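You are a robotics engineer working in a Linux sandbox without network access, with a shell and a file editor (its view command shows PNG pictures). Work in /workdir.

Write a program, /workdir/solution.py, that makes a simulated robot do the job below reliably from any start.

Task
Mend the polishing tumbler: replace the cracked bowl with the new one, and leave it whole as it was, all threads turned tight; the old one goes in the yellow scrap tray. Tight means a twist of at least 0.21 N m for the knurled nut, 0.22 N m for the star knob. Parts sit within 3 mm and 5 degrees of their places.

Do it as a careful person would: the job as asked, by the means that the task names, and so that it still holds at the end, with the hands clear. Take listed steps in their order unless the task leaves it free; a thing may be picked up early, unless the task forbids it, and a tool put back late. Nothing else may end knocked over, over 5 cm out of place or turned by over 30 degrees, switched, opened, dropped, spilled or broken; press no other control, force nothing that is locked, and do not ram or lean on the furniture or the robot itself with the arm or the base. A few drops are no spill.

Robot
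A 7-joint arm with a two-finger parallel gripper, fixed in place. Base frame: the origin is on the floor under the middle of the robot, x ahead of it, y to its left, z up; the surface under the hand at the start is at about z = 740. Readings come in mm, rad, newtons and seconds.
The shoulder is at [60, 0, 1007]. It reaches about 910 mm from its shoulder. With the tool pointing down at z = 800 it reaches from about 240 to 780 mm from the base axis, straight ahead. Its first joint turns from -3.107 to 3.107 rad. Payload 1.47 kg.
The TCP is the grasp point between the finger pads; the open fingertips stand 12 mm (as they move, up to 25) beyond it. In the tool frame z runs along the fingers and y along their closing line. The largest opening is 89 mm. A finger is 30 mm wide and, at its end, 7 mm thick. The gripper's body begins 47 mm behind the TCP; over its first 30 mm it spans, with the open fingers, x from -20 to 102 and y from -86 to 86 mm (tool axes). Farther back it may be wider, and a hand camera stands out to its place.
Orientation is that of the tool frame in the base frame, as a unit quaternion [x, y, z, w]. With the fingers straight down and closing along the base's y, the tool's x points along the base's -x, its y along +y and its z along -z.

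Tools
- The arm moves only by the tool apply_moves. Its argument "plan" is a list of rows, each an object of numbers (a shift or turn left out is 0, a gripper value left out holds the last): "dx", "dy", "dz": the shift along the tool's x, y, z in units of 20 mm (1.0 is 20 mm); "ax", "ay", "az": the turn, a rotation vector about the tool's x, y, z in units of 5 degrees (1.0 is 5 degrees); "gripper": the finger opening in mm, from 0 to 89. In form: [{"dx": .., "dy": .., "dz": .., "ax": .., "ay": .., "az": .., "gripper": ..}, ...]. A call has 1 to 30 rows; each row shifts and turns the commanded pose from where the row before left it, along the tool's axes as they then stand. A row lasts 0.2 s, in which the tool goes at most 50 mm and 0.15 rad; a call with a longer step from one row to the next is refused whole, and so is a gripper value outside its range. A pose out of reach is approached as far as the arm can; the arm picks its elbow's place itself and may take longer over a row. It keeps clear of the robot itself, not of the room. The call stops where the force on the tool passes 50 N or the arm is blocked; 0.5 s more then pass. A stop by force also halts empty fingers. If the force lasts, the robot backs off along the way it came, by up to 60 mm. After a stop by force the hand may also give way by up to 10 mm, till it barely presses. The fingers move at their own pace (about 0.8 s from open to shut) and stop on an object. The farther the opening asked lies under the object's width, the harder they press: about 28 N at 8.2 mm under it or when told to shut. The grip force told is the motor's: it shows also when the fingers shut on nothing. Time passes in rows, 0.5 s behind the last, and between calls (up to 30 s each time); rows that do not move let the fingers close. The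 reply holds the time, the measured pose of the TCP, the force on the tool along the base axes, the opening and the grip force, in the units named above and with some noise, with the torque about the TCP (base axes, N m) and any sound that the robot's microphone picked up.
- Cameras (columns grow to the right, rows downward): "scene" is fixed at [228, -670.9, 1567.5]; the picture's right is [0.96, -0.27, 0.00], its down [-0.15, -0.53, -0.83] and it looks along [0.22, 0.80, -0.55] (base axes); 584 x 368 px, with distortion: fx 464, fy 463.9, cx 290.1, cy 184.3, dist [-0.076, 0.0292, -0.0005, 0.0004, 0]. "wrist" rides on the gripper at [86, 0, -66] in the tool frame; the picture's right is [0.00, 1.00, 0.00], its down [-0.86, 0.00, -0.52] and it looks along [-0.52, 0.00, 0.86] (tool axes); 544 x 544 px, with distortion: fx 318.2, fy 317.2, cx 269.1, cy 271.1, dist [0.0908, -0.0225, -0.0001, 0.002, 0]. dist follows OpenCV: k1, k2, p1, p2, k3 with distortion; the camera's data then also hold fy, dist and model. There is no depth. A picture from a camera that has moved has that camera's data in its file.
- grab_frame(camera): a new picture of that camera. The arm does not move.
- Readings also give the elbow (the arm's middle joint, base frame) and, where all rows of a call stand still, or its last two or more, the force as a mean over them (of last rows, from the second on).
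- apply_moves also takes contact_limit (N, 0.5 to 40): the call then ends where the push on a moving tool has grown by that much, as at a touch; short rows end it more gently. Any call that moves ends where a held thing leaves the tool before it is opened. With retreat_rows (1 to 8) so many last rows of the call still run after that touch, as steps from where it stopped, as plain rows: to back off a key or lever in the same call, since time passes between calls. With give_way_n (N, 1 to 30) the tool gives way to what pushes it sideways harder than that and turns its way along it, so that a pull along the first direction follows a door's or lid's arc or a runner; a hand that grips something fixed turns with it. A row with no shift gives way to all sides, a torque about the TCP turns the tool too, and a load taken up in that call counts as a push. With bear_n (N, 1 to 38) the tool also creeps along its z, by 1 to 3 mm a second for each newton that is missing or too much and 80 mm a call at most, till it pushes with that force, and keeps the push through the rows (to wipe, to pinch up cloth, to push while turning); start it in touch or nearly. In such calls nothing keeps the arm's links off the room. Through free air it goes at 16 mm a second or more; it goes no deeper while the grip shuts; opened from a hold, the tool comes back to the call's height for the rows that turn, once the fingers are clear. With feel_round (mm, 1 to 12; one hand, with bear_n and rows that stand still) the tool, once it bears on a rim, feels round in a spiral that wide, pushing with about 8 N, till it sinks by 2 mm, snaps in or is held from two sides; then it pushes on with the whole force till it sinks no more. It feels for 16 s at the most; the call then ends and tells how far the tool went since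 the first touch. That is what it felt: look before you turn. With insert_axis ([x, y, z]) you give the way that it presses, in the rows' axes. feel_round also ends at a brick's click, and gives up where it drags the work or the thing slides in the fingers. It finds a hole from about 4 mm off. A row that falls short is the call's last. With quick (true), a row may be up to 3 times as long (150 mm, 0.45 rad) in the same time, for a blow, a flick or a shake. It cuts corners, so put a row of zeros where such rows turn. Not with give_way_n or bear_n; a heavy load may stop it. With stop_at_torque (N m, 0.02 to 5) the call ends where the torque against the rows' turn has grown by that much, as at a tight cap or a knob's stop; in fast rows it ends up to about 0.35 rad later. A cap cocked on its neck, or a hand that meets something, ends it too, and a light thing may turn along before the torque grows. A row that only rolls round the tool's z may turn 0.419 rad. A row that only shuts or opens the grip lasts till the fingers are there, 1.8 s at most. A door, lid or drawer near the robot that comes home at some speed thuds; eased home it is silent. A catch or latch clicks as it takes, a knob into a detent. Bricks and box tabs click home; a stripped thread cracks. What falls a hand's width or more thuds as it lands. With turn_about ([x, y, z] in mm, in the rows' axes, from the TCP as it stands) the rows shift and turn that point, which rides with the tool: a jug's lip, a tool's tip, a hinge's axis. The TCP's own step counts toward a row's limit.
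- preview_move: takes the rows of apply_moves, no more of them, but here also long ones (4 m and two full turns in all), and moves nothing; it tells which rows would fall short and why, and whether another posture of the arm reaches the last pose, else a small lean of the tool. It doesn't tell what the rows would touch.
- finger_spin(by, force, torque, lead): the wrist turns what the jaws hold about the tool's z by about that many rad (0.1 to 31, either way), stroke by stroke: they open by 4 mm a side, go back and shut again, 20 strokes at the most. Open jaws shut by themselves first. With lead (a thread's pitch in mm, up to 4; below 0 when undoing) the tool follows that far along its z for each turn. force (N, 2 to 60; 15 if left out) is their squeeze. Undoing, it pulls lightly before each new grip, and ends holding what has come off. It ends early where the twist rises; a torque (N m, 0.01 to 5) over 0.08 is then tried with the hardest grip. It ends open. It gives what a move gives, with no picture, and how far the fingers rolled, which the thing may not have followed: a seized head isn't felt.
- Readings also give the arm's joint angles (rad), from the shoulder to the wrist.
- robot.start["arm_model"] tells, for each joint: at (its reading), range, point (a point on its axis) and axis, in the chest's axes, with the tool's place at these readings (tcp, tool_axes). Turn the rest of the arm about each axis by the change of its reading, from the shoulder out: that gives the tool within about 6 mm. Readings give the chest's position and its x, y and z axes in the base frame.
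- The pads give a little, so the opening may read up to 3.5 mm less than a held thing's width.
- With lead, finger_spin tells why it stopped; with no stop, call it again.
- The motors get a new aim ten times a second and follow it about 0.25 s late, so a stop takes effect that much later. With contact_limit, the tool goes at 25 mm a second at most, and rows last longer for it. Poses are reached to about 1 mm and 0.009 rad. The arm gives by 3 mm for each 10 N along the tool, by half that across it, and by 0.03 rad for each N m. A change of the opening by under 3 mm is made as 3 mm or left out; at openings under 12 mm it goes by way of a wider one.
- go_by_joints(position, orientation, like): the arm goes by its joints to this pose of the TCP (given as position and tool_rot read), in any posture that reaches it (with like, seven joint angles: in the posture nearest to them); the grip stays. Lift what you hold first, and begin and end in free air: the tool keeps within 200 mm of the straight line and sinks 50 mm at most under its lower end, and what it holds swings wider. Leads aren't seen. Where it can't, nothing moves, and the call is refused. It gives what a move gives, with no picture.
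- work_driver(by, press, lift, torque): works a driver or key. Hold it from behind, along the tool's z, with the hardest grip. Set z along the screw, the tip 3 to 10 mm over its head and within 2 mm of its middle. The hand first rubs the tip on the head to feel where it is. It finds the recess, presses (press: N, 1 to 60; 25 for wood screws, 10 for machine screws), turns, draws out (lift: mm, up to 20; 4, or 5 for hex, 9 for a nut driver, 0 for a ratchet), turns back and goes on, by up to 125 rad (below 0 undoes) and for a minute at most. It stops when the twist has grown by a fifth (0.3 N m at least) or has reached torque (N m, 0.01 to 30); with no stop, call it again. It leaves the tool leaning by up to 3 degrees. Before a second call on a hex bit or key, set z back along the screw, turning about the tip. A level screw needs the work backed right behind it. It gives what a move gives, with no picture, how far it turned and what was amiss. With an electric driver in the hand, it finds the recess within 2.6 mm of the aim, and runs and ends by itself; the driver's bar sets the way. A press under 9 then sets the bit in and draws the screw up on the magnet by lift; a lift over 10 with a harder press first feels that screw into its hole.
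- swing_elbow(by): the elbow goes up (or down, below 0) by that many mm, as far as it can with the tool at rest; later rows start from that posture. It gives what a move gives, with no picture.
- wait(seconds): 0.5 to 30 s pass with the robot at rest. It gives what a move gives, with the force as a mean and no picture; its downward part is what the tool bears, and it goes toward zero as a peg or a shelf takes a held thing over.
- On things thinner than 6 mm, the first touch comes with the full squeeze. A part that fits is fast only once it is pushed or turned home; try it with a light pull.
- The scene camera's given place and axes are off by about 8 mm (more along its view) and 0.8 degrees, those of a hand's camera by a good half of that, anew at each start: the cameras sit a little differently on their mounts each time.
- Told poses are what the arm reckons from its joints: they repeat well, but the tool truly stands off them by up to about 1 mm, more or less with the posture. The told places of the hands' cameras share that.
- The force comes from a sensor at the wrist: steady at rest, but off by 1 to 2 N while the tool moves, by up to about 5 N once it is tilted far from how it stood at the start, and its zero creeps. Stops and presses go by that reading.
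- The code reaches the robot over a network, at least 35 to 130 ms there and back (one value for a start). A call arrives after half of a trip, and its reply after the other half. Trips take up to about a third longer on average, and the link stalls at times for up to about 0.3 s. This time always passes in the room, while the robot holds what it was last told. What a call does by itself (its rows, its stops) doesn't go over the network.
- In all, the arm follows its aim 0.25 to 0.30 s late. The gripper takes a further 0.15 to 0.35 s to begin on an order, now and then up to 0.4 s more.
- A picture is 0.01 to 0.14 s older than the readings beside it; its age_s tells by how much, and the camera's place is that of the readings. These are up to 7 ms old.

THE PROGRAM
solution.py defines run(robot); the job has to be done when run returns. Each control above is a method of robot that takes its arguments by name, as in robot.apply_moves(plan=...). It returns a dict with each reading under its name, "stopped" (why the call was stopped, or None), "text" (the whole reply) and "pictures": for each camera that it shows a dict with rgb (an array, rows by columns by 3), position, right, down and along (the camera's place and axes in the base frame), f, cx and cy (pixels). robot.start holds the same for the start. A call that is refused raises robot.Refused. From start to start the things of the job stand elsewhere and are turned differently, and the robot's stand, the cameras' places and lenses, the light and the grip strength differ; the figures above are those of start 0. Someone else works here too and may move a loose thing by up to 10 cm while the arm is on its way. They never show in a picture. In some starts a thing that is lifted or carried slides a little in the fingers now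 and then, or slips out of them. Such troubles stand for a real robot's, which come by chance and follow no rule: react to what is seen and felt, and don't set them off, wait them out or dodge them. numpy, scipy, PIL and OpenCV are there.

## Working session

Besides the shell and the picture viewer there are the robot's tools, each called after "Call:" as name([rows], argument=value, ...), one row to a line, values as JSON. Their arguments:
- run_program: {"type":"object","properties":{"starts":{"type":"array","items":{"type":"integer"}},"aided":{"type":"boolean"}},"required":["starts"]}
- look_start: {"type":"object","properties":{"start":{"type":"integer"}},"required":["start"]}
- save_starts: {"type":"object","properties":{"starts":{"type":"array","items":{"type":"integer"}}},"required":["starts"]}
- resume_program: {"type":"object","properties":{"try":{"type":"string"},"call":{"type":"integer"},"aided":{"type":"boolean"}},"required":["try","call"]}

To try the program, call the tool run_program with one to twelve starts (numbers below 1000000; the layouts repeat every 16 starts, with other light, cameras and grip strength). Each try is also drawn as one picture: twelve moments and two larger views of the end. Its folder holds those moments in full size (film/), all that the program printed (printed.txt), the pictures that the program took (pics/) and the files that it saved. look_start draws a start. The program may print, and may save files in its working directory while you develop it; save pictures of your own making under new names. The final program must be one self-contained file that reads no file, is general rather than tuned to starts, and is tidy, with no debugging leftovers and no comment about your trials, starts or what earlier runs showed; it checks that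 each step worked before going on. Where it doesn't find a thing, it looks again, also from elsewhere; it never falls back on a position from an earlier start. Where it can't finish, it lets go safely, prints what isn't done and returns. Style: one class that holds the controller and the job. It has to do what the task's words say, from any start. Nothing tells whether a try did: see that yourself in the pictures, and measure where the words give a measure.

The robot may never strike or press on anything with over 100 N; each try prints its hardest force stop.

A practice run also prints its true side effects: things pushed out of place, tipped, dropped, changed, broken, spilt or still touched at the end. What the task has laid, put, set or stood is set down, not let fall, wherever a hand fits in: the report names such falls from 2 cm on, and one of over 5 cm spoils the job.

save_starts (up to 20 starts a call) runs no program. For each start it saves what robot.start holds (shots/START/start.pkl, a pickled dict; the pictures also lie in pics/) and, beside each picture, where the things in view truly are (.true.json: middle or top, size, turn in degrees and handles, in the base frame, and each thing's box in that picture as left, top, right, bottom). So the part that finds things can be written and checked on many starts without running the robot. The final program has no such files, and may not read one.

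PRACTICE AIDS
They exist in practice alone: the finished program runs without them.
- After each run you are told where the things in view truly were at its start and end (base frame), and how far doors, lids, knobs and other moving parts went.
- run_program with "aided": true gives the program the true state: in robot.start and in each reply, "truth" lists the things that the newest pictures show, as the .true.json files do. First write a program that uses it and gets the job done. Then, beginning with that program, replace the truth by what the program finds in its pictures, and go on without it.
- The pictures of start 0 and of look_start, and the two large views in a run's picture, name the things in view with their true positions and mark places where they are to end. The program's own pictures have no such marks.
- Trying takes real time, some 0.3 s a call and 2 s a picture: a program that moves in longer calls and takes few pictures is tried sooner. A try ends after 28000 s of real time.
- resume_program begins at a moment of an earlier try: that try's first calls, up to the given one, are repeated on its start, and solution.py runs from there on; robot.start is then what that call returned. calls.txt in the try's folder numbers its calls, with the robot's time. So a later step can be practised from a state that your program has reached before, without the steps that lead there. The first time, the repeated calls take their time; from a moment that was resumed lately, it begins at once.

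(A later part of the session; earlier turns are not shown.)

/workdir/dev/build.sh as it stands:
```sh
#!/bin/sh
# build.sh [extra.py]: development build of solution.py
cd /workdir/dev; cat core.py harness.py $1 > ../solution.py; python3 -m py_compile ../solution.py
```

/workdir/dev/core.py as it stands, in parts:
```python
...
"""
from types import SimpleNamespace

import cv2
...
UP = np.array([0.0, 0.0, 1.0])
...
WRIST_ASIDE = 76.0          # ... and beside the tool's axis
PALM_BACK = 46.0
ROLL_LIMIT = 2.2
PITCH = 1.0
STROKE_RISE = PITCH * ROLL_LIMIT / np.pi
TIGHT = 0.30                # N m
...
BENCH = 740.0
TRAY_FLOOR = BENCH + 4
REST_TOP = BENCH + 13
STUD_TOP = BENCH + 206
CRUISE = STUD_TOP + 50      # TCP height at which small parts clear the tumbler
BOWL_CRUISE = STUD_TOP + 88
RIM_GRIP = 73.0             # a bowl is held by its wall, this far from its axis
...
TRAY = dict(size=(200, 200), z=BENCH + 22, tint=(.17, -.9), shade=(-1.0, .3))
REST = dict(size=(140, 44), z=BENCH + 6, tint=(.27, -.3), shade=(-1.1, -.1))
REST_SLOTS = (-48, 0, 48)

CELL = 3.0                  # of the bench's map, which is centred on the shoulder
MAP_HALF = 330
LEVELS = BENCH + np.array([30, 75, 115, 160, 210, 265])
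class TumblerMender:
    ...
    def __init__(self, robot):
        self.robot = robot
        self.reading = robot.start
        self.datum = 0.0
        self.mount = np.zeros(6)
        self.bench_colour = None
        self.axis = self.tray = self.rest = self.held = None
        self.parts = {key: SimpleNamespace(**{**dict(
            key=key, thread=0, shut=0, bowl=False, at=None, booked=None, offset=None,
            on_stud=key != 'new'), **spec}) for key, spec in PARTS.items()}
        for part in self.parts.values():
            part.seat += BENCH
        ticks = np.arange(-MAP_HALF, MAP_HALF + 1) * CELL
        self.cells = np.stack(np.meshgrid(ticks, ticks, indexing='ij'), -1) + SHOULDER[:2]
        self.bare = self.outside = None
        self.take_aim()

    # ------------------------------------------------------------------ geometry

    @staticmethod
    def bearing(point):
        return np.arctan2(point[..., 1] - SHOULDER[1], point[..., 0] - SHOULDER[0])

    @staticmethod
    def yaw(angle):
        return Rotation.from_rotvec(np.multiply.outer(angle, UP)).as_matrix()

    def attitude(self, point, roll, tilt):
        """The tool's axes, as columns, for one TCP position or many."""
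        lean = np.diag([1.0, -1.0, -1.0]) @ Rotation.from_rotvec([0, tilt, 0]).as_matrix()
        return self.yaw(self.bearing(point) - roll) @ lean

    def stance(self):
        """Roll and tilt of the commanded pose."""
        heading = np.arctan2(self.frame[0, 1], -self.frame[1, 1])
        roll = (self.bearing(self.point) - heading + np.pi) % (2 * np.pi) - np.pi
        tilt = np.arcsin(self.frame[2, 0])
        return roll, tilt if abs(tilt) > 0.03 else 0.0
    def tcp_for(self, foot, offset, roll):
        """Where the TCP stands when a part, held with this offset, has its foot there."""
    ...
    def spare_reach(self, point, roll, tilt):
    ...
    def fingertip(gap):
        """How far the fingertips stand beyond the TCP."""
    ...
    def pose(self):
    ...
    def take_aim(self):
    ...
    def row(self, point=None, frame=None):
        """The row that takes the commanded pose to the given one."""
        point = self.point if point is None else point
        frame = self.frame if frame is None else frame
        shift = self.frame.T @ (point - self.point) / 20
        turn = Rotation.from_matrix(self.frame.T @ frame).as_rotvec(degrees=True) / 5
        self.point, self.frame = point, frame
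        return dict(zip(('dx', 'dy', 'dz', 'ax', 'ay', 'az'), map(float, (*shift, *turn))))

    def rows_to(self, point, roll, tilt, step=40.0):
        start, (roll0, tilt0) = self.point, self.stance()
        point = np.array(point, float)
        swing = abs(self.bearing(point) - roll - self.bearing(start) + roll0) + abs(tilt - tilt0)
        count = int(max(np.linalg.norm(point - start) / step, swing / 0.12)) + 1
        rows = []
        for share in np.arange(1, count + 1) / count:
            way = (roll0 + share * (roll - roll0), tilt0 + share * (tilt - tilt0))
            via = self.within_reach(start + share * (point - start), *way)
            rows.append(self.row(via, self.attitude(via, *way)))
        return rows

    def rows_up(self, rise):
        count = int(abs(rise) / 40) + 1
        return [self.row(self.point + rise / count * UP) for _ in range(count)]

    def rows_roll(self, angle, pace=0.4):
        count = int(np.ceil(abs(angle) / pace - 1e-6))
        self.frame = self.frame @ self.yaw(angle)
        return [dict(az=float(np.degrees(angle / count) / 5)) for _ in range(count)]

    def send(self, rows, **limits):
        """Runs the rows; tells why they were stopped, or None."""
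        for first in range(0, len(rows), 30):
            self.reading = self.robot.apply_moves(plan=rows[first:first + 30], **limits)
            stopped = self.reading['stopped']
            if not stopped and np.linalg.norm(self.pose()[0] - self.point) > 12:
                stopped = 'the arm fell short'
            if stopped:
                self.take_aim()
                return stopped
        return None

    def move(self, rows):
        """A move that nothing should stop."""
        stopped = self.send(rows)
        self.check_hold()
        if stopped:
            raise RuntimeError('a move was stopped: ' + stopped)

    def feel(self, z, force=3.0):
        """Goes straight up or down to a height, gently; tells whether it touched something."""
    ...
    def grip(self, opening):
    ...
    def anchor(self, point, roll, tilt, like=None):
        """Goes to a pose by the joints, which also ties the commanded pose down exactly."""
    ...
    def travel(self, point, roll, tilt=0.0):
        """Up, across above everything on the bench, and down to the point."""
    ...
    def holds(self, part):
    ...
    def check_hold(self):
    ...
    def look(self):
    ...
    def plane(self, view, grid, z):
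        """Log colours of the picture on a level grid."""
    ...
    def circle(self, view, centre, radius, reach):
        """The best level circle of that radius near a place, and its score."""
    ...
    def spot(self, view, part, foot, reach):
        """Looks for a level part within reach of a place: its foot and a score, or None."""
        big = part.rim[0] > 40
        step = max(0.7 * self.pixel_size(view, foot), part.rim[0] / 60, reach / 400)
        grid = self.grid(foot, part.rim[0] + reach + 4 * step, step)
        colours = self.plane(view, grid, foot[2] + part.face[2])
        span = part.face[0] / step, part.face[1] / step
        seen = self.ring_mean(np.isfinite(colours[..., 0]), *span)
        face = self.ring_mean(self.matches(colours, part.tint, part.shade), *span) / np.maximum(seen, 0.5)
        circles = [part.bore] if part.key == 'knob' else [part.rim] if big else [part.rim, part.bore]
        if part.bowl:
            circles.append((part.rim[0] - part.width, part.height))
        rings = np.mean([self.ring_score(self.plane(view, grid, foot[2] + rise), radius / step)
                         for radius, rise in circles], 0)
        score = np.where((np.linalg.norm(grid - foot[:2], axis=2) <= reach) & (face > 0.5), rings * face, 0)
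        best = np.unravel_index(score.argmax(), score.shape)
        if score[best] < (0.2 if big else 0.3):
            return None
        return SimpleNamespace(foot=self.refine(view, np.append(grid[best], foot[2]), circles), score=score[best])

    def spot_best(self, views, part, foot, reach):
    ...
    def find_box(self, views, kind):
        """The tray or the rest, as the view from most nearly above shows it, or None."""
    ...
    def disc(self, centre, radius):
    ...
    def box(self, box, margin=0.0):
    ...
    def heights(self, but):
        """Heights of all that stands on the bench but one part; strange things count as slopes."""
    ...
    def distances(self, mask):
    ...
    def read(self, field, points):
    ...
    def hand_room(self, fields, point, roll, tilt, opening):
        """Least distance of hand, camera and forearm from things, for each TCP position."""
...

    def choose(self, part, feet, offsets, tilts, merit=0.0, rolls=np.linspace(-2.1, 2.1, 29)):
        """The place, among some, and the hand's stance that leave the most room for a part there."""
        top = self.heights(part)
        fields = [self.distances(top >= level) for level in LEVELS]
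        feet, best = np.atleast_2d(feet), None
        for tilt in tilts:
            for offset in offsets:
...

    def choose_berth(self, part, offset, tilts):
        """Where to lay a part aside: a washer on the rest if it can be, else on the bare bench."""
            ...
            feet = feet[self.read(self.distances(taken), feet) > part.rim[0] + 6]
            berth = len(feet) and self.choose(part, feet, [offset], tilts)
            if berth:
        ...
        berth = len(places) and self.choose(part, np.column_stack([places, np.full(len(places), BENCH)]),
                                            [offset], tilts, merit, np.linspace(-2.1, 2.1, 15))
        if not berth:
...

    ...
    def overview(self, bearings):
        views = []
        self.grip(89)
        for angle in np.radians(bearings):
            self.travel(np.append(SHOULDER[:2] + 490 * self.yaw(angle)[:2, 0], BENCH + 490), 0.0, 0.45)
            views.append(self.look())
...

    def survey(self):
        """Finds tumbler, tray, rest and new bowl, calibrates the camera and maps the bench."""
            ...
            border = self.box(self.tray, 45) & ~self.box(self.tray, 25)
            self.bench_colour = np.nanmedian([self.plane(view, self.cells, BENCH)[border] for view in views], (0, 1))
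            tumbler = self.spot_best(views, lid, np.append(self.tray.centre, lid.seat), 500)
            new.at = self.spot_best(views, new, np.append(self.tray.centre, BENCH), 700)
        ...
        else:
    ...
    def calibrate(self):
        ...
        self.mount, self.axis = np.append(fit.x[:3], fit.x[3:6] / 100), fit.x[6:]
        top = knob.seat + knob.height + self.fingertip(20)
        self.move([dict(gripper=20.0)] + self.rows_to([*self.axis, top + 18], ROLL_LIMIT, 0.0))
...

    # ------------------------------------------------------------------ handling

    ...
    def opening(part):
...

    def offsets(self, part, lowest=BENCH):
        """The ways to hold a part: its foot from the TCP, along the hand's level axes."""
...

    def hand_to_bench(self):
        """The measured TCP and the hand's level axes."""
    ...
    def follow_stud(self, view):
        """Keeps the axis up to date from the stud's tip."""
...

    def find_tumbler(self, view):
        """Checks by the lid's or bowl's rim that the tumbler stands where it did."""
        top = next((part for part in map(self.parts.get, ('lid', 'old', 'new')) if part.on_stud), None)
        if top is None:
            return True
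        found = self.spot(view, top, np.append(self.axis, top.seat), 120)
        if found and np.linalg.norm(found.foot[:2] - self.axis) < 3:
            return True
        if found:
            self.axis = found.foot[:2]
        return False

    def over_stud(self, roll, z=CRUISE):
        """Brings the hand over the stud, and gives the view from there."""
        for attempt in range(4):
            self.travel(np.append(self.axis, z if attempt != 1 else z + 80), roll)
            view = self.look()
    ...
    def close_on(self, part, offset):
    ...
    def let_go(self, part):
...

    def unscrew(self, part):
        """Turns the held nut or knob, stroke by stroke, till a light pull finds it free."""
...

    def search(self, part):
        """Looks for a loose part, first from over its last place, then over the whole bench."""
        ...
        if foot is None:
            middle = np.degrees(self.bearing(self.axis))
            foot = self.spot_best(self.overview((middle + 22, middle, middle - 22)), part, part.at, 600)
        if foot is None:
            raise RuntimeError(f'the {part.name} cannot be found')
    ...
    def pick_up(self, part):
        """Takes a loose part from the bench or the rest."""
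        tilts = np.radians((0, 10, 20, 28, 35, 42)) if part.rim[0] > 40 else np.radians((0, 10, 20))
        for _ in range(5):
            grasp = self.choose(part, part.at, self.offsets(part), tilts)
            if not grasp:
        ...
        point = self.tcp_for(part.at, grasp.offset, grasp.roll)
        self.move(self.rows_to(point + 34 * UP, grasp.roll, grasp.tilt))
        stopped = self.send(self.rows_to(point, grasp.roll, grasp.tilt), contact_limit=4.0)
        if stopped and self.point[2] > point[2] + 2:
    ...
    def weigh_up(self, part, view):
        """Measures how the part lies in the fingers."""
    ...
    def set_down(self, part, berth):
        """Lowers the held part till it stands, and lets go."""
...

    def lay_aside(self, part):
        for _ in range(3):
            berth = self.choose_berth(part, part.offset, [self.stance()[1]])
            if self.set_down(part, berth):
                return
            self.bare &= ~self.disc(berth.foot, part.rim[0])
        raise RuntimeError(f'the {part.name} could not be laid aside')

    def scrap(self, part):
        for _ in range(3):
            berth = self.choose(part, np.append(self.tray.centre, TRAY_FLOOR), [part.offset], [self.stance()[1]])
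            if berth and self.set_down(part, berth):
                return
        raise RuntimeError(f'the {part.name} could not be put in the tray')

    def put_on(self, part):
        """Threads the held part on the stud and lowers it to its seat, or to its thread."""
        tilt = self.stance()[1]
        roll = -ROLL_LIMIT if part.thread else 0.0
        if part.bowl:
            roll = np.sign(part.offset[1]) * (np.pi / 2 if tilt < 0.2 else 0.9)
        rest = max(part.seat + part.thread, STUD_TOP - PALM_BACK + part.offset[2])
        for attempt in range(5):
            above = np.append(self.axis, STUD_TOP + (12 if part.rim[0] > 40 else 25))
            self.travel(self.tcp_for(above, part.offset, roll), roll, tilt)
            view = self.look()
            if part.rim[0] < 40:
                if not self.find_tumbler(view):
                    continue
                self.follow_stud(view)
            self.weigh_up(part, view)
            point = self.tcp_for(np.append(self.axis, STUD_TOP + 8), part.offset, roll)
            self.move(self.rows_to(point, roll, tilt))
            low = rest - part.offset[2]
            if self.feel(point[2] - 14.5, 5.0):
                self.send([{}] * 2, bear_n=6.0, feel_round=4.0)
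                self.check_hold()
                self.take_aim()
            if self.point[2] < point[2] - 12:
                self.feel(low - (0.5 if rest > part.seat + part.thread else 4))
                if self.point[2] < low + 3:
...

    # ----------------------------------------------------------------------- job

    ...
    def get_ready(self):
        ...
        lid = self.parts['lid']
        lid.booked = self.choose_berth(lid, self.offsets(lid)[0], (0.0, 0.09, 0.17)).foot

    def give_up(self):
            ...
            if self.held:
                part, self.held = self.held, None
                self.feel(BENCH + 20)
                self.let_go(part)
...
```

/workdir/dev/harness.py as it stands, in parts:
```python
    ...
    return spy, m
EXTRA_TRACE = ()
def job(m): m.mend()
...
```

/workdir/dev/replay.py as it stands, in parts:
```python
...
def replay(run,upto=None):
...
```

```bash
cd /workdir/dev; cp core.py core_v1.py; python3 - <<'EOF'
s=open('core.py').read()
def rep(a,b,n=1):
    global s
    assert s.count(a)==n,(s.count(a),a)
    s=s.replace(a,b)
def between(a,b,new):
    global s
    i=s.index(a); j=s.index(b,i)
    s=s[:i]+new+s[j:]

rep("PALM_BACK = 46.0\n","PALM_BACK = 46.0\nPAD = 24.0                  # from the TCP to where the fingertips pinch\nGIVE = 0.3                  # mm of giving way for each newton from the side\n")
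rep("STUD_TOP = BENCH + 206\n","STUD_TOP = BENCH + 206\nPLATE_RADIUS = 50.0         # of the plate that the bowl stands on\n")
rep("        self.datum = 0.0\n","        self.datum = 0.0\n        self.idle_force = np.zeros(3)\n")
rep("""key=key, thread=0, shut=0, bowl=False, at=None, booked=None, offset=None,
            on_stud=key != 'new'), **spec})""","""key=key, thread=0, shut=0, bowl=False, big=spec['rim'][0] > 40, at=None, booked=None,
            offset=None, on_stud=key != 'new'), **spec})""")
between("        for first in range(0, len(rows), 30):","    def move(self",'''        for first in range(0, len(rows), 30):
            self.reading = self.robot.apply_moves(plan=rows[first:first + 30], **limits)
            if self.reading['stopped']:
                break
        stopped = self.reading['stopped']
        if not stopped and np.linalg.norm(self.pose()[0] - self.point) > 12:
            stopped = 'the arm fell short'
        if stopped:
            self.take_aim()
        return stopped

''')
rep("""        self.point, self.frame = point, frame
        self.check_hold()
        if self.reading['stopped']:
            self.take_aim()
            raise RuntimeError('a move was stopped: ' + self.reading['stopped'])
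""","""        self.point, self.frame = point, frame
        if self.reading['stopped']:
            self.take_aim()
        self.check_hold()
        if self.reading['stopped']:
            raise RuntimeError('a move was stopped: ' + self.reading['stopped'])

    def settle(self, point, roll, tilt):
        \"\"\"Goes exactly to a pose in free air, and zeroes the force there.\"\"\"
        self.move(self.rows_to(point, roll, tilt))
        self.anchor(point, roll, tilt)
        self.idle_force = np.array(self.reading['ft_force'])

    def force(self):
        return np.array(self.reading['ft_force']) - self.idle_force

    def give_way(self):
        \"\"\"The level shift that eases the force from the side.\"\"\"
        return np.clip(GIVE * self.force(), -2, 2) * [1, 1, 0]
""")
rep("        big = part.rim[0] > 40\n","")
rep("[part.rim] if big else","[part.rim] if part.big else")
rep("(0.2 if big else 0.3)","(0.2 if part.big else 0.3)")
between("    def choose(self","    def choose_berth",'''    def choose(self, part, feet, grasps, merit=0.0, rolls=np.linspace(-2.1, 2.1, 29)):
        """The place, among some, and the hand's stance that leave the most room for a part there."""
        top = self.heights(part)
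        fields = [self.distances(top >= level) for level in LEVELS]
        feet, best = np.atleast_2d(feet), None
        for (offset, tilt), roll in product(grasps, rolls):
            point = self.tcp_for(feet, offset, roll)
            high = point + UP * (170 if part.key == 'lid' else 20)
            reach = np.minimum(self.spare_reach(point, roll, tilt), self.spare_reach(high, roll, tilt))
            room = self.hand_room(fields, point, roll, tilt, self.opening(part))
            score = np.where((reach > 0) & (room > 1), merit + np.minimum(room, 20)
                             + 0.3 * np.minimum(reach, 10) - 45 * tilt - abs(roll), -np.inf)
            k = score.argmax()
            if np.isfinite(score[k]) and (best is None or score[k] > best.score):
                best = SimpleNamespace(score=score[k], foot=feet[k].copy(), point=point[k],
                                       roll=roll, tilt=tilt, offset=offset)
        return best

''')
rep("from types import SimpleNamespace\n","from itertools import product\nfrom types import SimpleNamespace\n")
rep("def choose_berth(self, part, offset, tilts):","def choose_berth(self, part, grasps):")
rep("self.choose(part, feet, [offset], tilts)","self.choose(part, feet, grasps)")
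rep("[offset], tilts, merit, np.linspace","grasps, merit, np.linspace")
rep("""        views = []
        self.grip(89)
        for angle""","""        views = []
        if not self.held:
            self.grip(89)
        for angle""")
rep("""            self.bench_colour = np.nanmedian([self.plane(view, self.cells, BENCH)[border] for view in views], (0, 1))
""","""            near = np.concatenate([self.plane(view, self.cells, BENCH)[border] for view in views])
            shade = near.mean(1)
            self.bench_colour = np.median(near[np.abs(shade - np.nanpercentile(shade, 75)) < 0.3], axis=0)
""")
between("        top = knob.seat + knob.height + self.fingertip(20)","    # ------------------------------------------------------------------ handling",'''        error = self.touch_top(knob)
        self.datum += error
        self.point = self.point - error * UP

    def touch_top(self, part):
        """Feels how far the top of the knob or the nut stands over its proper height."""
        top, roll = part.seat + part.height + self.fingertip(16), self.stance()[0]
        self.move(self.rows_to([*self.axis, top + 17], roll, 0.0) + [dict(gripper=16.0)])
        touched = self.feel(top - 15)
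        error = self.point[2] - top + 0.3
        self.move(self.rows_up(CRUISE - self.point[2]))
        if not touched:
            raise LookupError(f'the {part.name} was not felt')
        return error

''')
between("    def offsets(self","    def hand_to_bench",'''    @staticmethod
    def grasps(part, tilts):
        """The ways to hold a part: its foot from the TCP, along the hand's level axes, and the tilt."""
        corner = 15 if part.height > 10 else 0
        return [(np.array([PAD * np.sin(tilt), aside, PAD * (1 - np.cos(tilt)) - corner * np.sin(tilt) - part.hold]), tilt)
                for tilt in tilts for aside in ((RIM_GRIP, -RIM_GRIP) if part.bowl else (0.0,))]

    def present_grasp(self):
        return [(self.held.offset, self.stance()[1])]

''')
between("    def find_tumbler(self","    def over_stud",'''    def find_tumbler(self, view):
        """Checks by the rim of lid, bowl or plate that the tumbler stands where it did."""
        top = next((part for part in map(self.parts.get, ('lid', 'old', 'new')) if part.on_stud), None)
        if top:
            foot = self.spot_best([view], top, np.append(self.axis, top.seat), 120)
        else:
            foot, score = self.circle(view, np.append(self.axis, self.parts['new'].seat), PLATE_RADIUS, 120)
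            foot = foot if score > 0.45 else None
        if foot is None:
            return False
        if np.linalg.norm(foot[:2] - self.axis) < 3:
            return True
        self.axis = foot[:2]
        return False

''')
between("    def unscrew(self","    def search(self",'''    def slide(self, z, slack):
        """Slides the held part along the stud to within slack of a height, easing it past the threads."""
        way, line = np.sign(z - self.point[2]), self.point
        for attempt in range(9):
            if not self.feel(z, 5.0) or way * (z - self.point[2]) < slack:
                return True
            ease = self.give_way()
            if np.linalg.norm(ease) > 0.25:
                line = place = self.point + 0.7 * ease / np.linalg.norm(ease)
            else:
                place = line + (0.8 + 0.1 * attempt) * self.yaw(2.4 * attempt)[:, 0]
            self.move(self.rows_up(-2 * way) + [self.row(np.append(place[:2], self.point[2]))])
        return False

    def unscrew(self, part):
        """Turns the held nut or knob, stroke by stroke, till a light pull finds it free."""
        self.held = None
        rows = self.rows_roll(-0.4, 0.1) + self.rows_roll(0.4 - 2 * ROLL_LIMIT)
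        for _ in range(16):
            self.move(rows + self.rows_up(4.2) + [{}])
            if not self.holds(part):
                raise LookupError(f'the {part.name} was missed')
            back = self.point + self.give_way() + (STROKE_RISE - 4.2) * UP
            if self.force()[2] > -2.0:
                self.held = part
                if not self.feel(self.point[2] + 7, 5.0):
                    return
                self.held = None
            rows = ([self.row(back), dict(gripper=self.opening(part))] + self.rows_roll(2 * ROLL_LIMIT)
                    + [dict(gripper=0.0)] + self.rows_roll(-2 * ROLL_LIMIT))
        raise RuntimeError(f'the {part.name} does not come off')

    def take_off(self, part):
        """Takes the topmost part off the stud; the hand leans where the stud would meet its palm."""
        self.grip(self.opening(part))
        roll = np.pi / 2 if part.bowl else ROLL_LIMIT if part.thread else 0.0
        depth = STUD_TOP - part.seat - part.hold + PAD
        tilt = 0.0 if part.bowl or depth < PALM_BACK + PAD else np.arccos((PALM_BACK + PAD) / depth)
        if part.key == 'lid':
            tilt = self.choose_berth(part, self.grasps(part, LID_TILTS)).tilt
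        offset = self.grasps(part, [tilt])[0][0]
        self.over_stud(roll)
        point = self.tcp_for(np.append(self.axis, part.seat), offset, roll)
        self.settle([*point[:2], CRUISE - 8], roll, tilt)
        if self.feel(point[2], 4.0) and self.point[2] > point[2] + 1.5:
            raise LookupError(f'the hand was stopped on its way to the {part.name}')
        self.close_on(part, offset)
        self.move([self.row(self.point + self.give_way())])
        if part.thread:
            self.unscrew(part)
        if not self.slide(STUD_TOP - offset[2] + 8, 4):
            raise RuntimeError(f'the {part.name} is stuck on the stud')
        part.on_stud, part.booked = False, None

''')
rep("REST_SLOTS = (-48, 0, 48)\n","REST_SLOTS = (-48, 0, 48)\nLID_TILTS = (0.0, 0.09, 0.17)\n")
rep("""        tilts = np.radians((0, 10, 20, 28, 35, 42)) if part.rim[0] > 40 else np.radians((0, 10, 20))
""","""        tilts = np.radians((0, 10, 20, 28, 35, 42) if part.big else (0, 10, 20) if part.thread else (0,))
""")
rep("self.choose(part, part.at, self.offsets(part), tilts)","self.choose(part, part.at, self.grasps(part, tilts))")
rep("        self.move(self.rows_to(point + 34 * UP, grasp.roll, grasp.tilt))\n","        self.settle(point + 34 * UP, grasp.roll, grasp.tilt)\n")
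between("    def lay_aside(self","    # ----------------------------------------------------------------------- job",'''    def lay_aside(self, part):
        for _ in range(4):
            berth = self.choose_berth(part, self.present_grasp())
            if self.set_down(part, berth):
                return
            self.bare &= ~self.disc(berth.foot, part.rim[0])
            if berth.foot[2] > BENCH:
                self.bare &= ~self.box(self.rest)
                self.rest = None
        raise RuntimeError(f'the {part.name} could not be laid aside')

    def scrap(self, part):
        """Sets the part in the middle of the tray, and looks whether it stands there."""
        for _ in range(3):
            berth = self.choose(part, np.append(self.tray.centre, TRAY_FLOOR), self.present_grasp())
            if berth and self.set_down(part, berth):
                break
            self.tray = self.find_box(self.look_round(self.tray.centre), TRAY) or self.tray
        else:
            raise RuntimeError(f'the {part.name} could not be put in the tray')
        views = self.overview([np.degrees(self.bearing(self.tray.centre))])
        self.tray = self.find_box(views, TRAY) or self.tray
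        foot = self.spot_best(views, part, part.at, 120)
        part.at = part.at if foot is None else foot
        if np.linalg.norm(part.at[:2] - self.tray.centre) > 20:
            raise LookupError(f'the {part.name} is not in the middle of the tray')

    def hangs_on_stud(self):
        """Whether the held part meets the stud when it is pushed sideways."""
        start = self.point
        self.move(self.rows_up(3) + [self.row(self.point + 4 * self.frame[:, 1]), {}])
        push = -self.force() @ self.frame[:, 1]
        self.move([self.row(start + 3 * UP), self.row(start)])
        return push > 1.5

    def thread_on(self, part):
        """Threads the held part on the stud and lowers it to its seat or thread; tells whether it went."""
        roll, tilt = -ROLL_LIMIT if part.thread else 0.0, self.stance()[1]
        if part.bowl:
            roll = np.sign(part.offset[1]) * (np.pi / 2 if tilt < 0.2 else 0.9)
        self.travel(self.tcp_for(np.append(self.axis, STUD_TOP + (12 if part.big else 25)), part.offset, roll), roll, tilt)
        view = self.look()
        if not part.big:
            if not self.find_tumbler(view):
                return False
            self.follow_stud(view)
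        self.weigh_up(part, view)
        above = self.tcp_for(np.append(self.axis, STUD_TOP + 8), part.offset, roll)
        self.settle(above, roll, tilt)
        seated = part.seat + part.thread - part.offset[2]
        lowest = seated - 4 if part.bowl else max(seated - 4, STUD_TOP - PALM_BACK)
        if self.slide(lowest, max(seated + 3 - lowest, 1.5)) and (not part.big or self.hangs_on_stud()):
            return True
        if not self.slide(above[2], 4):
            raise RuntimeError(f'the {part.name} is stuck on the stud')
        return False

    def put_on(self, part):
        if not any(self.thread_on(part) for _ in range(3)):
            self.lay_aside(part)
            self.over_stud(0.0)
            raise LookupError(f'the {part.name} did not go on the stud')
        part.on_stud = True
        self.let_go(part)
        if not part.thread:
            self.move(self.rows_up(max(CRUISE - self.point[2], 0)))
            return
        self.screw_tight(part)
        if self.touch_top(part) > 2.0:
            raise LookupError(f'the {part.name} jammed before it was down')

    def screw_tight(self, part):
        """Turns the nut or knob down, stroke by stroke, till it takes the whole torque."""
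        point = np.append(self.axis, part.seat + part.thread + part.hold)
        for _ in range(18):
            self.move([dict(gripper=self.opening(part))] + self.rows_roll(-ROLL_LIMIT - self.stance()[0])
                      + self.rows_to(point, -ROLL_LIMIT, 0.0) + [dict(gripper=0.0)] + self.rows_up(-1.0))
            if not self.send(self.rows_roll(2 * ROLL_LIMIT), stop_at_torque=0.1):
                point = point + self.give_way()
                point[2] = max(point[2] - STROKE_RISE, part.seat + part.hold)
                continue
            self.reading = self.robot.finger_spin(by=1.5, force=25.0, torque=TIGHT, lead=PITCH)
            self.take_aim()
            if 'torque' in (self.reading['stopped'] or ''):
                return
        raise LookupError(f'the {part.name} does not tighten')

''')
rep("""        count = int(np.ceil(abs(angle) / pace - 1e-6))
""","""        count = max(int(np.ceil(abs(angle) / pace - 1e-6)), 1)
""")
rep("""            middle = np.degrees(self.bearing(self.axis))
            foot = self.spot_best(self.overview((middle + 22, middle, middle - 22)), part, part.at, 600)
""","""            foot = self.spot_best(self.look_round(self.axis), part, part.at, 600)
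""")
rep("    def survey(self):","""    def look_round(self, place):
        return self.overview(np.degrees(self.bearing(place)) + np.array([22, 0, -22]))

    def survey(self):""")
rep("self.choose_berth(lid, self.offsets(lid)[0], (0.0, 0.09, 0.17)).foot","self.choose_berth(lid, self.grasps(lid, LID_TILTS)).foot")
s=s.replace("part.rim[0] > 40","part.big")
rep("""                part, self.held = self.held, None
""","""                part, self.held = self.held, None
""")
open('core.py','w').write(s)
EOF
sed -i "s/^EXTRA_TRACE = ()/EXTRA_TRACE = ('slide', 'touch_top', 'hangs_on_stud')/" harness.py; ./build.sh; python3 -m pyflakes core.py 2>/dev/null; grep -n "offsets(" core.py; sed -n '/def set_down/,/def lay_aside/p' core.py
```

```text
    def set_down(self, part, berth):
        """Lowers the held part till it stands, and lets go."""
        clear = 75 if part.big else 50
        self.travel(berth.point + clear * UP, berth.roll, berth.tilt)
        self.weigh_up(part, self.look())
        point = self.tcp_for(berth.foot, part.offset, berth.roll)
        self.move(self.rows_to(point + (clear - 10) * UP, berth.roll, berth.tilt))
        rows = self.rows_to(point + 12 * UP, berth.roll, berth.tilt)
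        early = self.send(rows, contact_limit=4.0)
        self.check_hold()
        if early or not self.feel(point[2] - 10):
            self.move(self.rows_up(30))
            return False
        part.at = berth.foot
        self.let_go(part)
        self.move(self.rows_to(self.point + 45 * UP, berth.roll, berth.tilt))
        return True

    def lay_aside(self, part):
```

```bash
cd /workdir/dev; sed -i 's/self.row(self.point + 4 \* self.frame\[:, 1\])/self.row(self.point + 3 * self.frame[:, 1])/; s/return push > 1.5/return push > 1.0/' core.py; ./build.sh; python3 - <<'EOF'
import sys; sys.path.insert(0,'/workdir/dev')
from replay import *
for r in ('013_start4','013_start5'):
    m,f,lines,g=replay(r,30); print('\n'.join(l[:160] for l in lines if not l.startswith('  #'))[-900:])
EOF
```

```text
Stopped: a move was stopped: the arm fell short. Not done: take off the star knob, take off the fibre washer, take off the lid, take off the knurled nut, take off the steel washer, take off the rubber cushion, scrap the cracked bowl, fit the new bowl, fit the rubber cushion, fit the steel washer, fit the knurled nut, fit the lid, fit the fibre washer, fit the star knob.
 find_box ((view,view,view),{'size': (200, 200), 'z': 762.0, 'tint': (0.17, -0.9 -> {centre=[583.0, 112.5] along=[0.0, 1.0] size=(200,200) error=7.00} 
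 spot (view,lid,[583.0, 112.5, 889.0],500) -> {foot=[484.22, 322.58, 889.0] score=0.86} 
 spot (view,lid,[583.0, 112.5, 889.0],500) -> {foot=[488.58, 319.93, 889.0] score=0.94} 
 spot (view,lid,[583.0, 112.5, 889.0],500) -> {foot=[490.25, 316.24, 889.0] score=0.96} 
 spot (view,new,[583.0, 112.5, 740.0],700) -> {foot=[494.45, 554.04, 740.0] score=0.81} 
 spot (view,new,[583.0, 112.5, 740.0],700) -> {foot=[498.6, 552.21, 740.0] score=0.69} 
 spot (view,new,[583.0, 112.5, 740.0],700) -> {foot=[511.43, 522.62, 740.0] score=0.31} 
!! survey: RuntimeError('a move was stopped: the arm fell short')
 feel (1046.00,8.00) -> True err [-5.8, -228.3, 0.0]
8] datum 0.65
 find_box ((view,view,view),{'size': (200, 200), 'z': 762.0, 'tint': (0.17, -0.9 -> {centre=[556.25, 306.18] along=[0.03, 1.0] size=(200,200) error=1.51} 
 find_box ((view,view,view),{'size': (140, 44), 'z': 746.0, 'tint': (0.27, -0.3) -> {centre=[391.5, 312.5] along=[0.0, 1.0] size=(140,44) error=2.00} 
 spot (view,new,[459.91, 720.3, 740.0],40) -> {foot=[452.98, 725.06, 740.0] score=0.61} 
 spot (view,new,[459.91, 720.3, 740.0],40) -> {foot=[454.88, 724.92, 740.0] score=0.75} 
 spot (view,new,[459.91, 720.3, 740.0],40) -> None 
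 choose (lid,arr,(([0.0, 0.0, -38.0],0.00),([2.16, 0.0, -39.25],0.09),([4.06,  -> {score=39.75 foot=[750.0, 264.0, 740.0] point=[746.21, 262.55, 780.19] roll=0.
== transfer (knob,lay_aside)
 spot (view,lid,[467.49, 520.14, 889.0],120) -> {foot=[467.59, 520.25, 889.0] score=0.79} 
 follow_stud (view) -> True axis [467.26, 521.08]
at 28: go_by_joints
```

Call:
run_program(starts=[16,17,18,19,20,21,23,24,26,27,29,30], aided=true)

```text
start 16: the program ran to its end; ended at 823 s after 413 calls; force stops 0; side effects: none; picture: runs/014_start16/film.png
truly, at the start (base frame, mm): tumbler base middle [509.0, 336.0, 843.0], turned -91.0 degrees; new bowl middle [489.0, 541.0, 775.0], turned -52.0 degrees; tumbler lid middle [509.0, 336.0, 907.0], turned -91.0 degrees; red fibre washer middle [509.0, 336.0, 928.0], turned -91.0 degrees; star knob middle [509.0, 336.0, 941.0], turned -91.0 degrees; cracked bowl middle [509.0, 336.0, 860.0], turned -91.0 degrees; yellow scrap tray top [560.0, 126.0, 744.0], turned 92.0 degrees
truly, at the end (base frame, mm): tumbler base middle [512.0, 336.0, 843.0], turned -93.0 degrees; new bowl middle [512.0, 337.0, 860.0], turned -155.0 degrees; tumbler lid middle [512.0, 337.0, 907.0], turned -13.0 degrees; red fibre washer middle [513.0, 336.0, 928.0], turned -66.0 degrees; star knob middle [512.0, 336.0, 941.0], turned 9.0 degrees; cracked bowl middle [562.0, 126.0, 779.0], turned -31.0 degrees; yellow scrap tray top [560.0, 126.0, 744.0], turned 92.0 degrees; tumbler leaflet middle [799.0, 307.0, 873.0], turned -86.0 degrees; yellow scrap tray middle [560.0, 126.0, 752.0], turned -88.0 degrees; ribbed washer rest middle [388.0, 110.0, 746.0], turned -90.0 degrees
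the lid slipped from the fingers; looking for it again
the lid did not go on the stud; looking for it again
The tumbler is mended.
t 822.5 calls 413

start 17: the program ran to its end; ended at 708 s after 316 calls; force stops 0; side effects: none; picture: runs/014_start17/film.png
truly, at the start (base frame, mm): tumbler base middle [635.0, 314.0, 843.0], turned -122.0 degrees; new bowl middle [478.0, 546.0, 775.0], turned -110.0 degrees; tumbler lid middle [635.0, 314.0, 907.0], turned -122.0 degrees; red fibre washer middle [635.0, 314.0, 928.0], turned -122.0 degrees; star knob middle [635.0, 314.0, 941.0], turned -122.0 degrees; cracked bowl middle [635.0, 314.0, 860.0], turned -122.0 degrees; yellow scrap tray top [598.0, 95.0, 744.0], turned 90.0 degrees; ribbed washer rest middle [438.0, 110.0, 746.0], turned -90.0 degrees
truly, at the end (base frame, mm): tumbler base middle [635.0, 314.0, 843.0], turned -122.0 degrees; new bowl middle [635.0, 314.0, 860.0], turned 142.0 degrees; tumbler lid middle [636.0, 315.0, 907.0], turned -122.0 degrees; red fibre washer middle [635.0, 315.0, 928.0], turned -78.0 degrees; star knob middle [635.0, 314.0, 941.0], turned -106.0 degrees; cracked bowl middle [598.0, 96.0, 779.0], turned -58.0 degrees; yellow scrap tray top [598.0, 95.0, 744.0], turned 90.0 degrees; tumbler leaflet middle [883.0, 342.0, 873.0], turned -91.0 degrees; yellow scrap tray middle [598.0, 95.0, 752.0], turned -90.0 degrees; ribbed washer rest middle [438.0, 110.0, 746.0], turned -90.0 degrees
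The tumbler is mended.
t 708.1 calls 316

start 18: the program ran to its end; ended at 752 s after 321 calls; force stops 0; side effects: none; picture: runs/014_start18/film.png
truly, at the start (base frame, mm): tumbler base middle [482.0, 486.0, 843.0], turned -91.0 degrees; new bowl middle [441.0, 677.0, 775.0], turned -95.0 degrees; tumbler lid middle [482.0, 486.0, 907.0], turned -91.0 degrees; red fibre washer middle [482.0, 486.0, 928.0], turned -91.0 degrees; star knob middle [482.0, 486.0, 941.0], turned -91.0 degrees; cracked bowl middle [482.0, 486.0, 860.0], turned -91.0 degrees; yellow scrap tray top [541.0, 258.0, 744.0], turned 83.0 degrees
truly, at the end (base frame, mm): tumbler base middle [479.0, 489.0, 843.0], turned -91.0 degrees; new bowl middle [480.0, 488.0, 860.0], turned -103.0 degrees; tumbler lid middle [480.0, 489.0, 907.0], turned -88.0 degrees; red fibre washer middle [480.0, 489.0, 928.0], turned 176.0 degrees; star knob middle [479.0, 489.0, 941.0], turned -34.0 degrees; cracked bowl middle [542.0, 259.0, 779.0], turned -30.0 degrees; yellow scrap tray top [541.0, 258.0, 744.0], turned 83.0 degrees; yellow scrap tray middle [541.0, 258.0, 752.0], turned -97.0 degrees; ribbed washer rest middle [388.0, 260.0, 746.0], turned -90.0 degrees; tumbler leaflet middle [839.0, 500.0, 873.0], turned -99.0 degrees
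The tumbler is mended.
t 751.8 calls 321

start 19: the program ran to its end; ended at 704 s after 314 calls; force stops 0; side effects: none; picture: runs/014_start19/film.png
truly, at the start (base frame, mm): tumbler base middle [368.0, 365.0, 843.0], turned -108.0 degrees; new bowl middle [345.0, 557.0, 775.0], turned -88.0 degrees; tumbler lid middle [368.0, 365.0, 907.0], turned -108.0 degrees; red fibre washer middle [368.0, 365.0, 928.0], turned -108.0 degrees; star knob middle [368.0, 365.0, 941.0], turned -108.0 degrees; cracked bowl middle [368.0, 365.0, 860.0], turned -108.0 degrees; yellow scrap tray top [505.0, 155.0, 744.0], turned 91.0 degrees; ribbed washer rest middle [338.0, 160.0, 746.0], turned -90.0 degrees; yellow scrap tray middle [505.0, 155.0, 752.0], turned -89.0 degrees
truly, at the end (base frame, mm): tumbler base middle [368.0, 365.0, 843.0], turned -108.0 degrees; new bowl middle [367.0, 365.0, 860.0], turned 175.0 degrees; tumbler lid middle [368.0, 365.0, 907.0], turned -108.0 degrees; red fibre washer middle [368.0, 364.0, 928.0], turned -152.0 degrees; star knob middle [368.0, 365.0, 941.0], turned 23.0 degrees; cracked bowl middle [505.0, 158.0, 779.0], turned -58.0 degrees; yellow scrap tray top [505.0, 155.0, 744.0], turned 91.0 degrees; ribbed washer rest middle [338.0, 160.0, 746.0], turned -90.0 degrees; yellow scrap tray middle [505.0, 155.0, 752.0], turned -89.0 degrees
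The tumbler is mended.
t 704.1 calls 314

start 20: the program ran to its end; ended at 1334 s after 518 calls; force stops 0; side effects: tumbler nut is still touched; picture: runs/014_start20/film.png
truly, at the start (base frame, mm): tumbler base middle [489.0, 317.0, 843.0], turned -71.0 degrees; new bowl middle [500.0, 550.0, 775.0], turned -80.0 degrees; tumbler lid middle [489.0, 317.0, 907.0], turned -71.0 degrees; red fibre washer middle [489.0, 317.0, 928.0], turned -71.0 degrees; star knob middle [489.0, 317.0, 941.0], turned -71.0 degrees; cracked bowl middle [489.0, 317.0, 860.0], turned -71.0 degrees; yellow scrap tray top [580.0, 108.0, 744.0], turned 90.0 degrees; ribbed washer rest middle [438.0, 110.0, 746.0], turned -90.0 degrees; yellow scrap tray middle [580.0, 108.0, 752.0], turned -90.0 degrees
truly, at the end (base frame, mm): tumbler base middle [489.0, 317.0, 843.0], turned -71.0 degrees; new bowl middle [490.0, 316.0, 860.0], turned 135.0 degrees; rubber cushion middle [490.0, 317.0, 875.0], turned 52.0 degrees; thick steel washer middle [490.0, 317.0, 881.0], turned -23.0 degrees; tumbler lid middle [667.0, 304.0, 758.0], turned -63.0 degrees; red fibre washer middle [438.0, 63.0, 756.0], turned -95.0 degrees; knurled nut middle [490.0, 318.0, 1027.0], turned 172.0 degrees; star knob middle [619.0, 424.0, 750.0], turned -36.0 degrees; cracked bowl middle [578.0, 111.0, 779.0], turned -10.0 degrees; ribbed washer rest middle [438.0, 111.0, 746.0], turned -90.0 degrees; yellow scrap tray middle [580.0, 108.0, 752.0], turned -90.0 degrees; tumbler leaflet middle [857.0, 415.0, 873.0], turned -80.0 degrees
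the steel washer slipped from the fingers; looking for it again
the knurled nut slipped from the fingers; looking for it again
the knurled nut does not tighten; looking for it again
the knurled nut does not tighten; looking for it again
the knurled nut does not tighten; looking for it again
the knurled nut does not tighten; looking for it again
the knurled nut does not tighten; looking for it again
Stopped: the knurled nut could not be moved. Not done: fit the knurled nut, fit the lid, fit the fibre washer, fit the star knob.
t 1334.0 calls 518

start 21: the program ran to its end; ended at 364 s after 160 calls; force stops 0; side effects: tumbler cracked is still touched; picture: runs/014_start21/film.png
truly, at the start (base frame, mm): tumbler base middle [467.0, 520.0, 843.0], turned -106.0 degrees; new bowl middle [451.0, 723.0, 775.0], turned -78.0 degrees; tumbler lid middle [467.0, 520.0, 907.0], turned -106.0 degrees; red fibre washer middle [467.0, 520.0, 928.0], turned -106.0 degrees; star knob middle [467.0, 520.0, 941.0], turned -106.0 degrees; cracked bowl middle [467.0, 520.0, 860.0], turned -106.0 degrees; yellow scrap tray top [552.0, 305.0, 744.0], turned 88.0 degrees
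truly, at the end (base frame, mm): tumbler base middle [467.0, 520.0, 843.0], turned -106.0 degrees; new bowl middle [451.0, 723.0, 775.0], turned -78.0 degrees; rubber cushion middle [389.0, 310.0, 757.0], turned -81.0 degrees; thick steel washer middle [390.0, 359.0, 755.0], turned -136.0 degrees; tumbler lid middle [749.0, 264.0, 758.0], turned -137.0 degrees; red fibre washer middle [391.0, 262.0, 756.0], turned -120.0 degrees; knurled nut middle [352.0, 413.0, 748.0], turned -17.0 degrees; star knob middle [606.0, 463.0, 750.0], turned 123.0 degrees; cracked bowl middle [551.0, 301.0, 779.0], turned -45.0 degrees; yellow scrap tray top [552.0, 305.0, 744.0], turned 88.0 degrees; yellow scrap tray middle [552.0, 305.0, 752.0], turned -92.0 degrees; ribbed washer rest middle [388.0, 310.0, 746.0], turned -90.0 degrees
Stopped: row 10 steps farther than a row can; nothing moved. Not done: scrap the cracked bowl, fit the new bowl, fit the rubber cushion, fit the steel washer, fit the knurled nut, fit the lid, fit the fibre washer, fit the star knob.
t 363.9 calls 160

start 23: the program ran to its end; ended at 732 s after 325 calls; force stops 0; side effects: none; picture: runs/014_start23/film.png
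truly, at the start (base frame, mm): tumbler base middle [418.0, 422.0, 843.0], turned -113.0 degrees; new bowl middle [371.0, 622.0, 775.0], turned -80.0 degrees; tumbler lid middle [418.0, 422.0, 907.0], turned -113.0 degrees; red fibre washer middle [418.0, 422.0, 928.0], turned -113.0 degrees; star knob middle [418.0, 422.0, 941.0], turned -113.0 degrees; cracked bowl middle [418.0, 422.0, 860.0], turned -113.0 degrees; yellow scrap tray top [498.0, 195.0, 744.0], turned 90.0 degrees; ribbed washer rest middle [338.0, 210.0, 746.0], turned -90.0 degrees
truly, at the end (base frame, mm): tumbler base middle [418.0, 422.0, 843.0], turned -114.0 degrees; new bowl middle [418.0, 422.0, 860.0], turned 180.0 degrees; tumbler lid middle [418.0, 423.0, 907.0], turned -114.0 degrees; red fibre washer middle [419.0, 423.0, 928.0], turned -148.0 degrees; star knob middle [418.0, 422.0, 941.0], turned -45.0 degrees; cracked bowl middle [499.0, 197.0, 779.0], turned -57.0 degrees; yellow scrap tray top [498.0, 195.0, 744.0], turned 90.0 degrees; ribbed washer rest middle [338.0, 210.0, 746.0], turned -90.0 degrees; yellow scrap tray middle [498.0, 195.0, 752.0], turned -90.0 degrees; tumbler leaflet middle [766.0, 393.0, 873.0], turned -79.0 degrees
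The tumbler is mended.
t 732.2 calls 325

start 24: the program ran to its end; ended at 861 s after 411 calls; force stops 0; side effects: none; picture: runs/014_start24/film.png
truly, at the start (base frame, mm): tumbler base middle [422.0, 303.0, 843.0], turned -108.0 degrees; new bowl middle [511.0, 531.0, 775.0], turned -91.0 degrees; tumbler lid middle [422.0, 303.0, 907.0], turned -108.0 degrees; red fibre washer middle [422.0, 303.0, 928.0], turned -108.0 degrees; star knob middle [422.0, 303.0, 941.0], turned -108.0 degrees; cracked bowl middle [422.0, 303.0, 860.0], turned -108.0 degrees; yellow scrap tray top [548.0, 95.0, 744.0], turned 90.0 degrees; ribbed washer rest middle [388.0, 110.0, 746.0], turned -90.0 degrees; yellow scrap tray middle [548.0, 95.0, 752.0], turned -90.0 degrees
truly, at the end (base frame, mm): tumbler base middle [423.0, 303.0, 843.0], turned -108.0 degrees; new bowl middle [422.0, 303.0, 860.0], turned 175.0 degrees; tumbler lid middle [422.0, 303.0, 907.0], turned -102.0 degrees; red fibre washer middle [423.0, 304.0, 928.0], turned -158.0 degrees; star knob middle [423.0, 303.0, 941.0], turned -130.0 degrees; cracked bowl middle [549.0, 96.0, 779.0], turned -54.0 degrees; yellow scrap tray top [548.0, 95.0, 744.0], turned 90.0 degrees; ribbed washer rest middle [388.0, 110.0, 746.0], turned -90.0 degrees; yellow scrap tray middle [548.0, 95.0, 752.0], turned -90.0 degrees
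the new bowl did not go on the stud; looking for it again
The tumbler is mended.
t 861.0 calls 411

start 26: the program ran to its end; ended at 726 s after 318 calls; force stops 0; side effects: none; picture: runs/014_start26/film.png
truly, at the start (base frame, mm): tumbler base middle [458.0, 453.0, 843.0], turned -88.0 degrees; new bowl middle [503.0, 686.0, 775.0], turned -76.0 degrees; tumbler lid middle [458.0, 453.0, 907.0], turned -88.0 degrees; red fibre washer middle [458.0, 453.0, 928.0], turned -88.0 degrees; star knob middle [458.0, 453.0, 941.0], turned -88.0 degrees; cracked bowl middle [458.0, 453.0, 860.0], turned -88.0 degrees; yellow scrap tray top [537.0, 254.0, 744.0], turned 93.0 degrees; ribbed washer rest middle [388.0, 260.0, 746.0], turned -90.0 degrees; yellow scrap tray middle [537.0, 254.0, 752.0], turned -87.0 degrees
truly, at the end (base frame, mm): tumbler base middle [458.0, 454.0, 843.0], turned -88.0 degrees; new bowl middle [458.0, 453.0, 860.0], turned -109.0 degrees; tumbler lid middle [459.0, 454.0, 907.0], turned -88.0 degrees; red fibre washer middle [458.0, 454.0, 928.0], turned -157.0 degrees; star knob middle [458.0, 454.0, 941.0], turned 48.0 degrees; cracked bowl middle [538.0, 256.0, 779.0], turned -26.0 degrees; yellow scrap tray top [537.0, 254.0, 744.0], turned 93.0 degrees; ribbed washer rest middle [388.0, 260.0, 746.0], turned -90.0 degrees; yellow scrap tray middle [537.0, 254.0, 752.0], turned -87.0 degrees; tumbler leaflet middle [849.0, 448.0, 873.0], turned -87.0 degrees
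The tumbler is mended.
t 726.1 calls 318

start 27: the program ran to its end; ended at 737 s after 324 calls; force stops 0; side effects: none; picture: runs/014_start27/film.png
truly, at the start (base frame, mm): tumbler base middle [361.0, 514.0, 843.0], turned -52.0 degrees; new bowl middle [481.0, 738.0, 775.0], turned -75.0 degrees; tumbler lid middle [361.0, 514.0, 907.0], turned -52.0 degrees; red fibre washer middle [361.0, 514.0, 928.0], turned -52.0 degrees; star knob middle [361.0, 514.0, 941.0], turned -52.0 degrees; cracked bowl middle [361.0, 514.0, 860.0], turned -52.0 degrees; yellow scrap tray top [498.0, 295.0, 744.0], turned 90.0 degrees
truly, at the end (base frame, mm): tumbler base middle [361.0, 514.0, 843.0], turned -53.0 degrees; new bowl middle [361.0, 513.0, 860.0], turned -89.0 degrees; tumbler lid middle [360.0, 514.0, 907.0], turned -52.0 degrees; red fibre washer middle [360.0, 514.0, 928.0], turned -69.0 degrees; star knob middle [361.0, 514.0, 941.0], turned 38.0 degrees; cracked bowl middle [497.0, 295.0, 779.0], turned 5.0 degrees; yellow scrap tray top [498.0, 295.0, 744.0], turned 90.0 degrees; ribbed washer rest middle [338.0, 310.0, 746.0], turned -90.0 degrees; yellow scrap tray middle [498.0, 295.0, 752.0], turned -90.0 degrees
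The tumbler is mended.
t 736.5 calls 324

start 29: the program ran to its end; ended at 722 s after 313 calls; force stops 0; side effects: none; picture: runs/014_start29/film.png
truly, at the start (base frame, mm): tumbler base middle [329.0, 477.0, 843.0], turned -82.0 degrees; new bowl middle [455.0, 664.0, 775.0], turned -84.0 degrees; tumbler lid middle [329.0, 477.0, 907.0], turned -82.0 degrees; red fibre washer middle [329.0, 477.0, 928.0], turned -82.0 degrees; star knob middle [329.0, 477.0, 941.0], turned -82.0 degrees; cracked bowl middle [329.0, 477.0, 860.0], turned -82.0 degrees; yellow scrap tray top [428.0, 261.0, 744.0], turned 90.0 degrees; yellow scrap tray middle [428.0, 261.0, 752.0], turned -90.0 degrees; ribbed washer rest middle [288.0, 260.0, 746.0], turned -90.0 degrees
truly, at the end (base frame, mm): tumbler base middle [329.0, 477.0, 843.0], turned -82.0 degrees; new bowl middle [329.0, 478.0, 860.0], turned -110.0 degrees; tumbler lid middle [330.0, 477.0, 907.0], turned -79.0 degrees; red fibre washer middle [329.0, 477.0, 928.0], turned 124.0 degrees; star knob middle [329.0, 477.0, 941.0], turned 64.0 degrees; cracked bowl middle [422.0, 262.0, 779.0], turned -19.0 degrees; yellow scrap tray top [428.0, 261.0, 744.0], turned 90.0 degrees; ribbed washer rest middle [288.0, 260.0, 746.0], turned -90.0 degrees; yellow scrap tray middle [428.0, 261.0, 752.0], turned -90.0 degrees
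The tumbler is mended.
t 722.2 calls 313

start 30: the program ran to its end; ended at 744 s after 349 calls; force stops 0; side effects: none; picture: runs/014_start30/film.png
truly, at the start (base frame, mm): tumbler base middle [431.0, 421.0, 843.0], turned -97.0 degrees; new bowl middle [494.0, 645.0, 775.0], turned -87.0 degrees; tumbler lid middle [431.0, 421.0, 907.0], turned -97.0 degrees; red fibre washer middle [431.0, 421.0, 928.0], turned -97.0 degrees; star knob middle [431.0, 421.0, 941.0], turned -97.0 degrees; cracked bowl middle [431.0, 421.0, 860.0], turned -97.0 degrees; yellow scrap tray top [490.0, 209.0, 744.0], turned 89.0 degrees; ribbed washer rest middle [338.0, 210.0, 746.0], turned -90.0 degrees; yellow scrap tray middle [490.0, 209.0, 752.0], turned -91.0 degrees
truly, at the end (base frame, mm): tumbler base middle [431.0, 421.0, 843.0], turned -97.0 degrees; new bowl middle [430.0, 421.0, 860.0], turned -106.0 degrees; tumbler lid middle [431.0, 422.0, 907.0], turned -98.0 degrees; red fibre washer middle [431.0, 421.0, 928.0], turned -142.0 degrees; star knob middle [431.0, 421.0, 941.0], turned -15.0 degrees; cracked bowl middle [489.0, 214.0, 779.0], turned -36.0 degrees; yellow scrap tray top [490.0, 209.0, 744.0], turned 89.0 degrees; yellow scrap tray middle [490.0, 209.0, 752.0], turned -91.0 degrees; ribbed washer rest middle [338.0, 210.0, 746.0], turned -90.0 degrees; tumbler leaflet middle [776.0, 413.0, 873.0], turned -85.0 degrees
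The tumbler is mended.
t 744.3 calls 349
```

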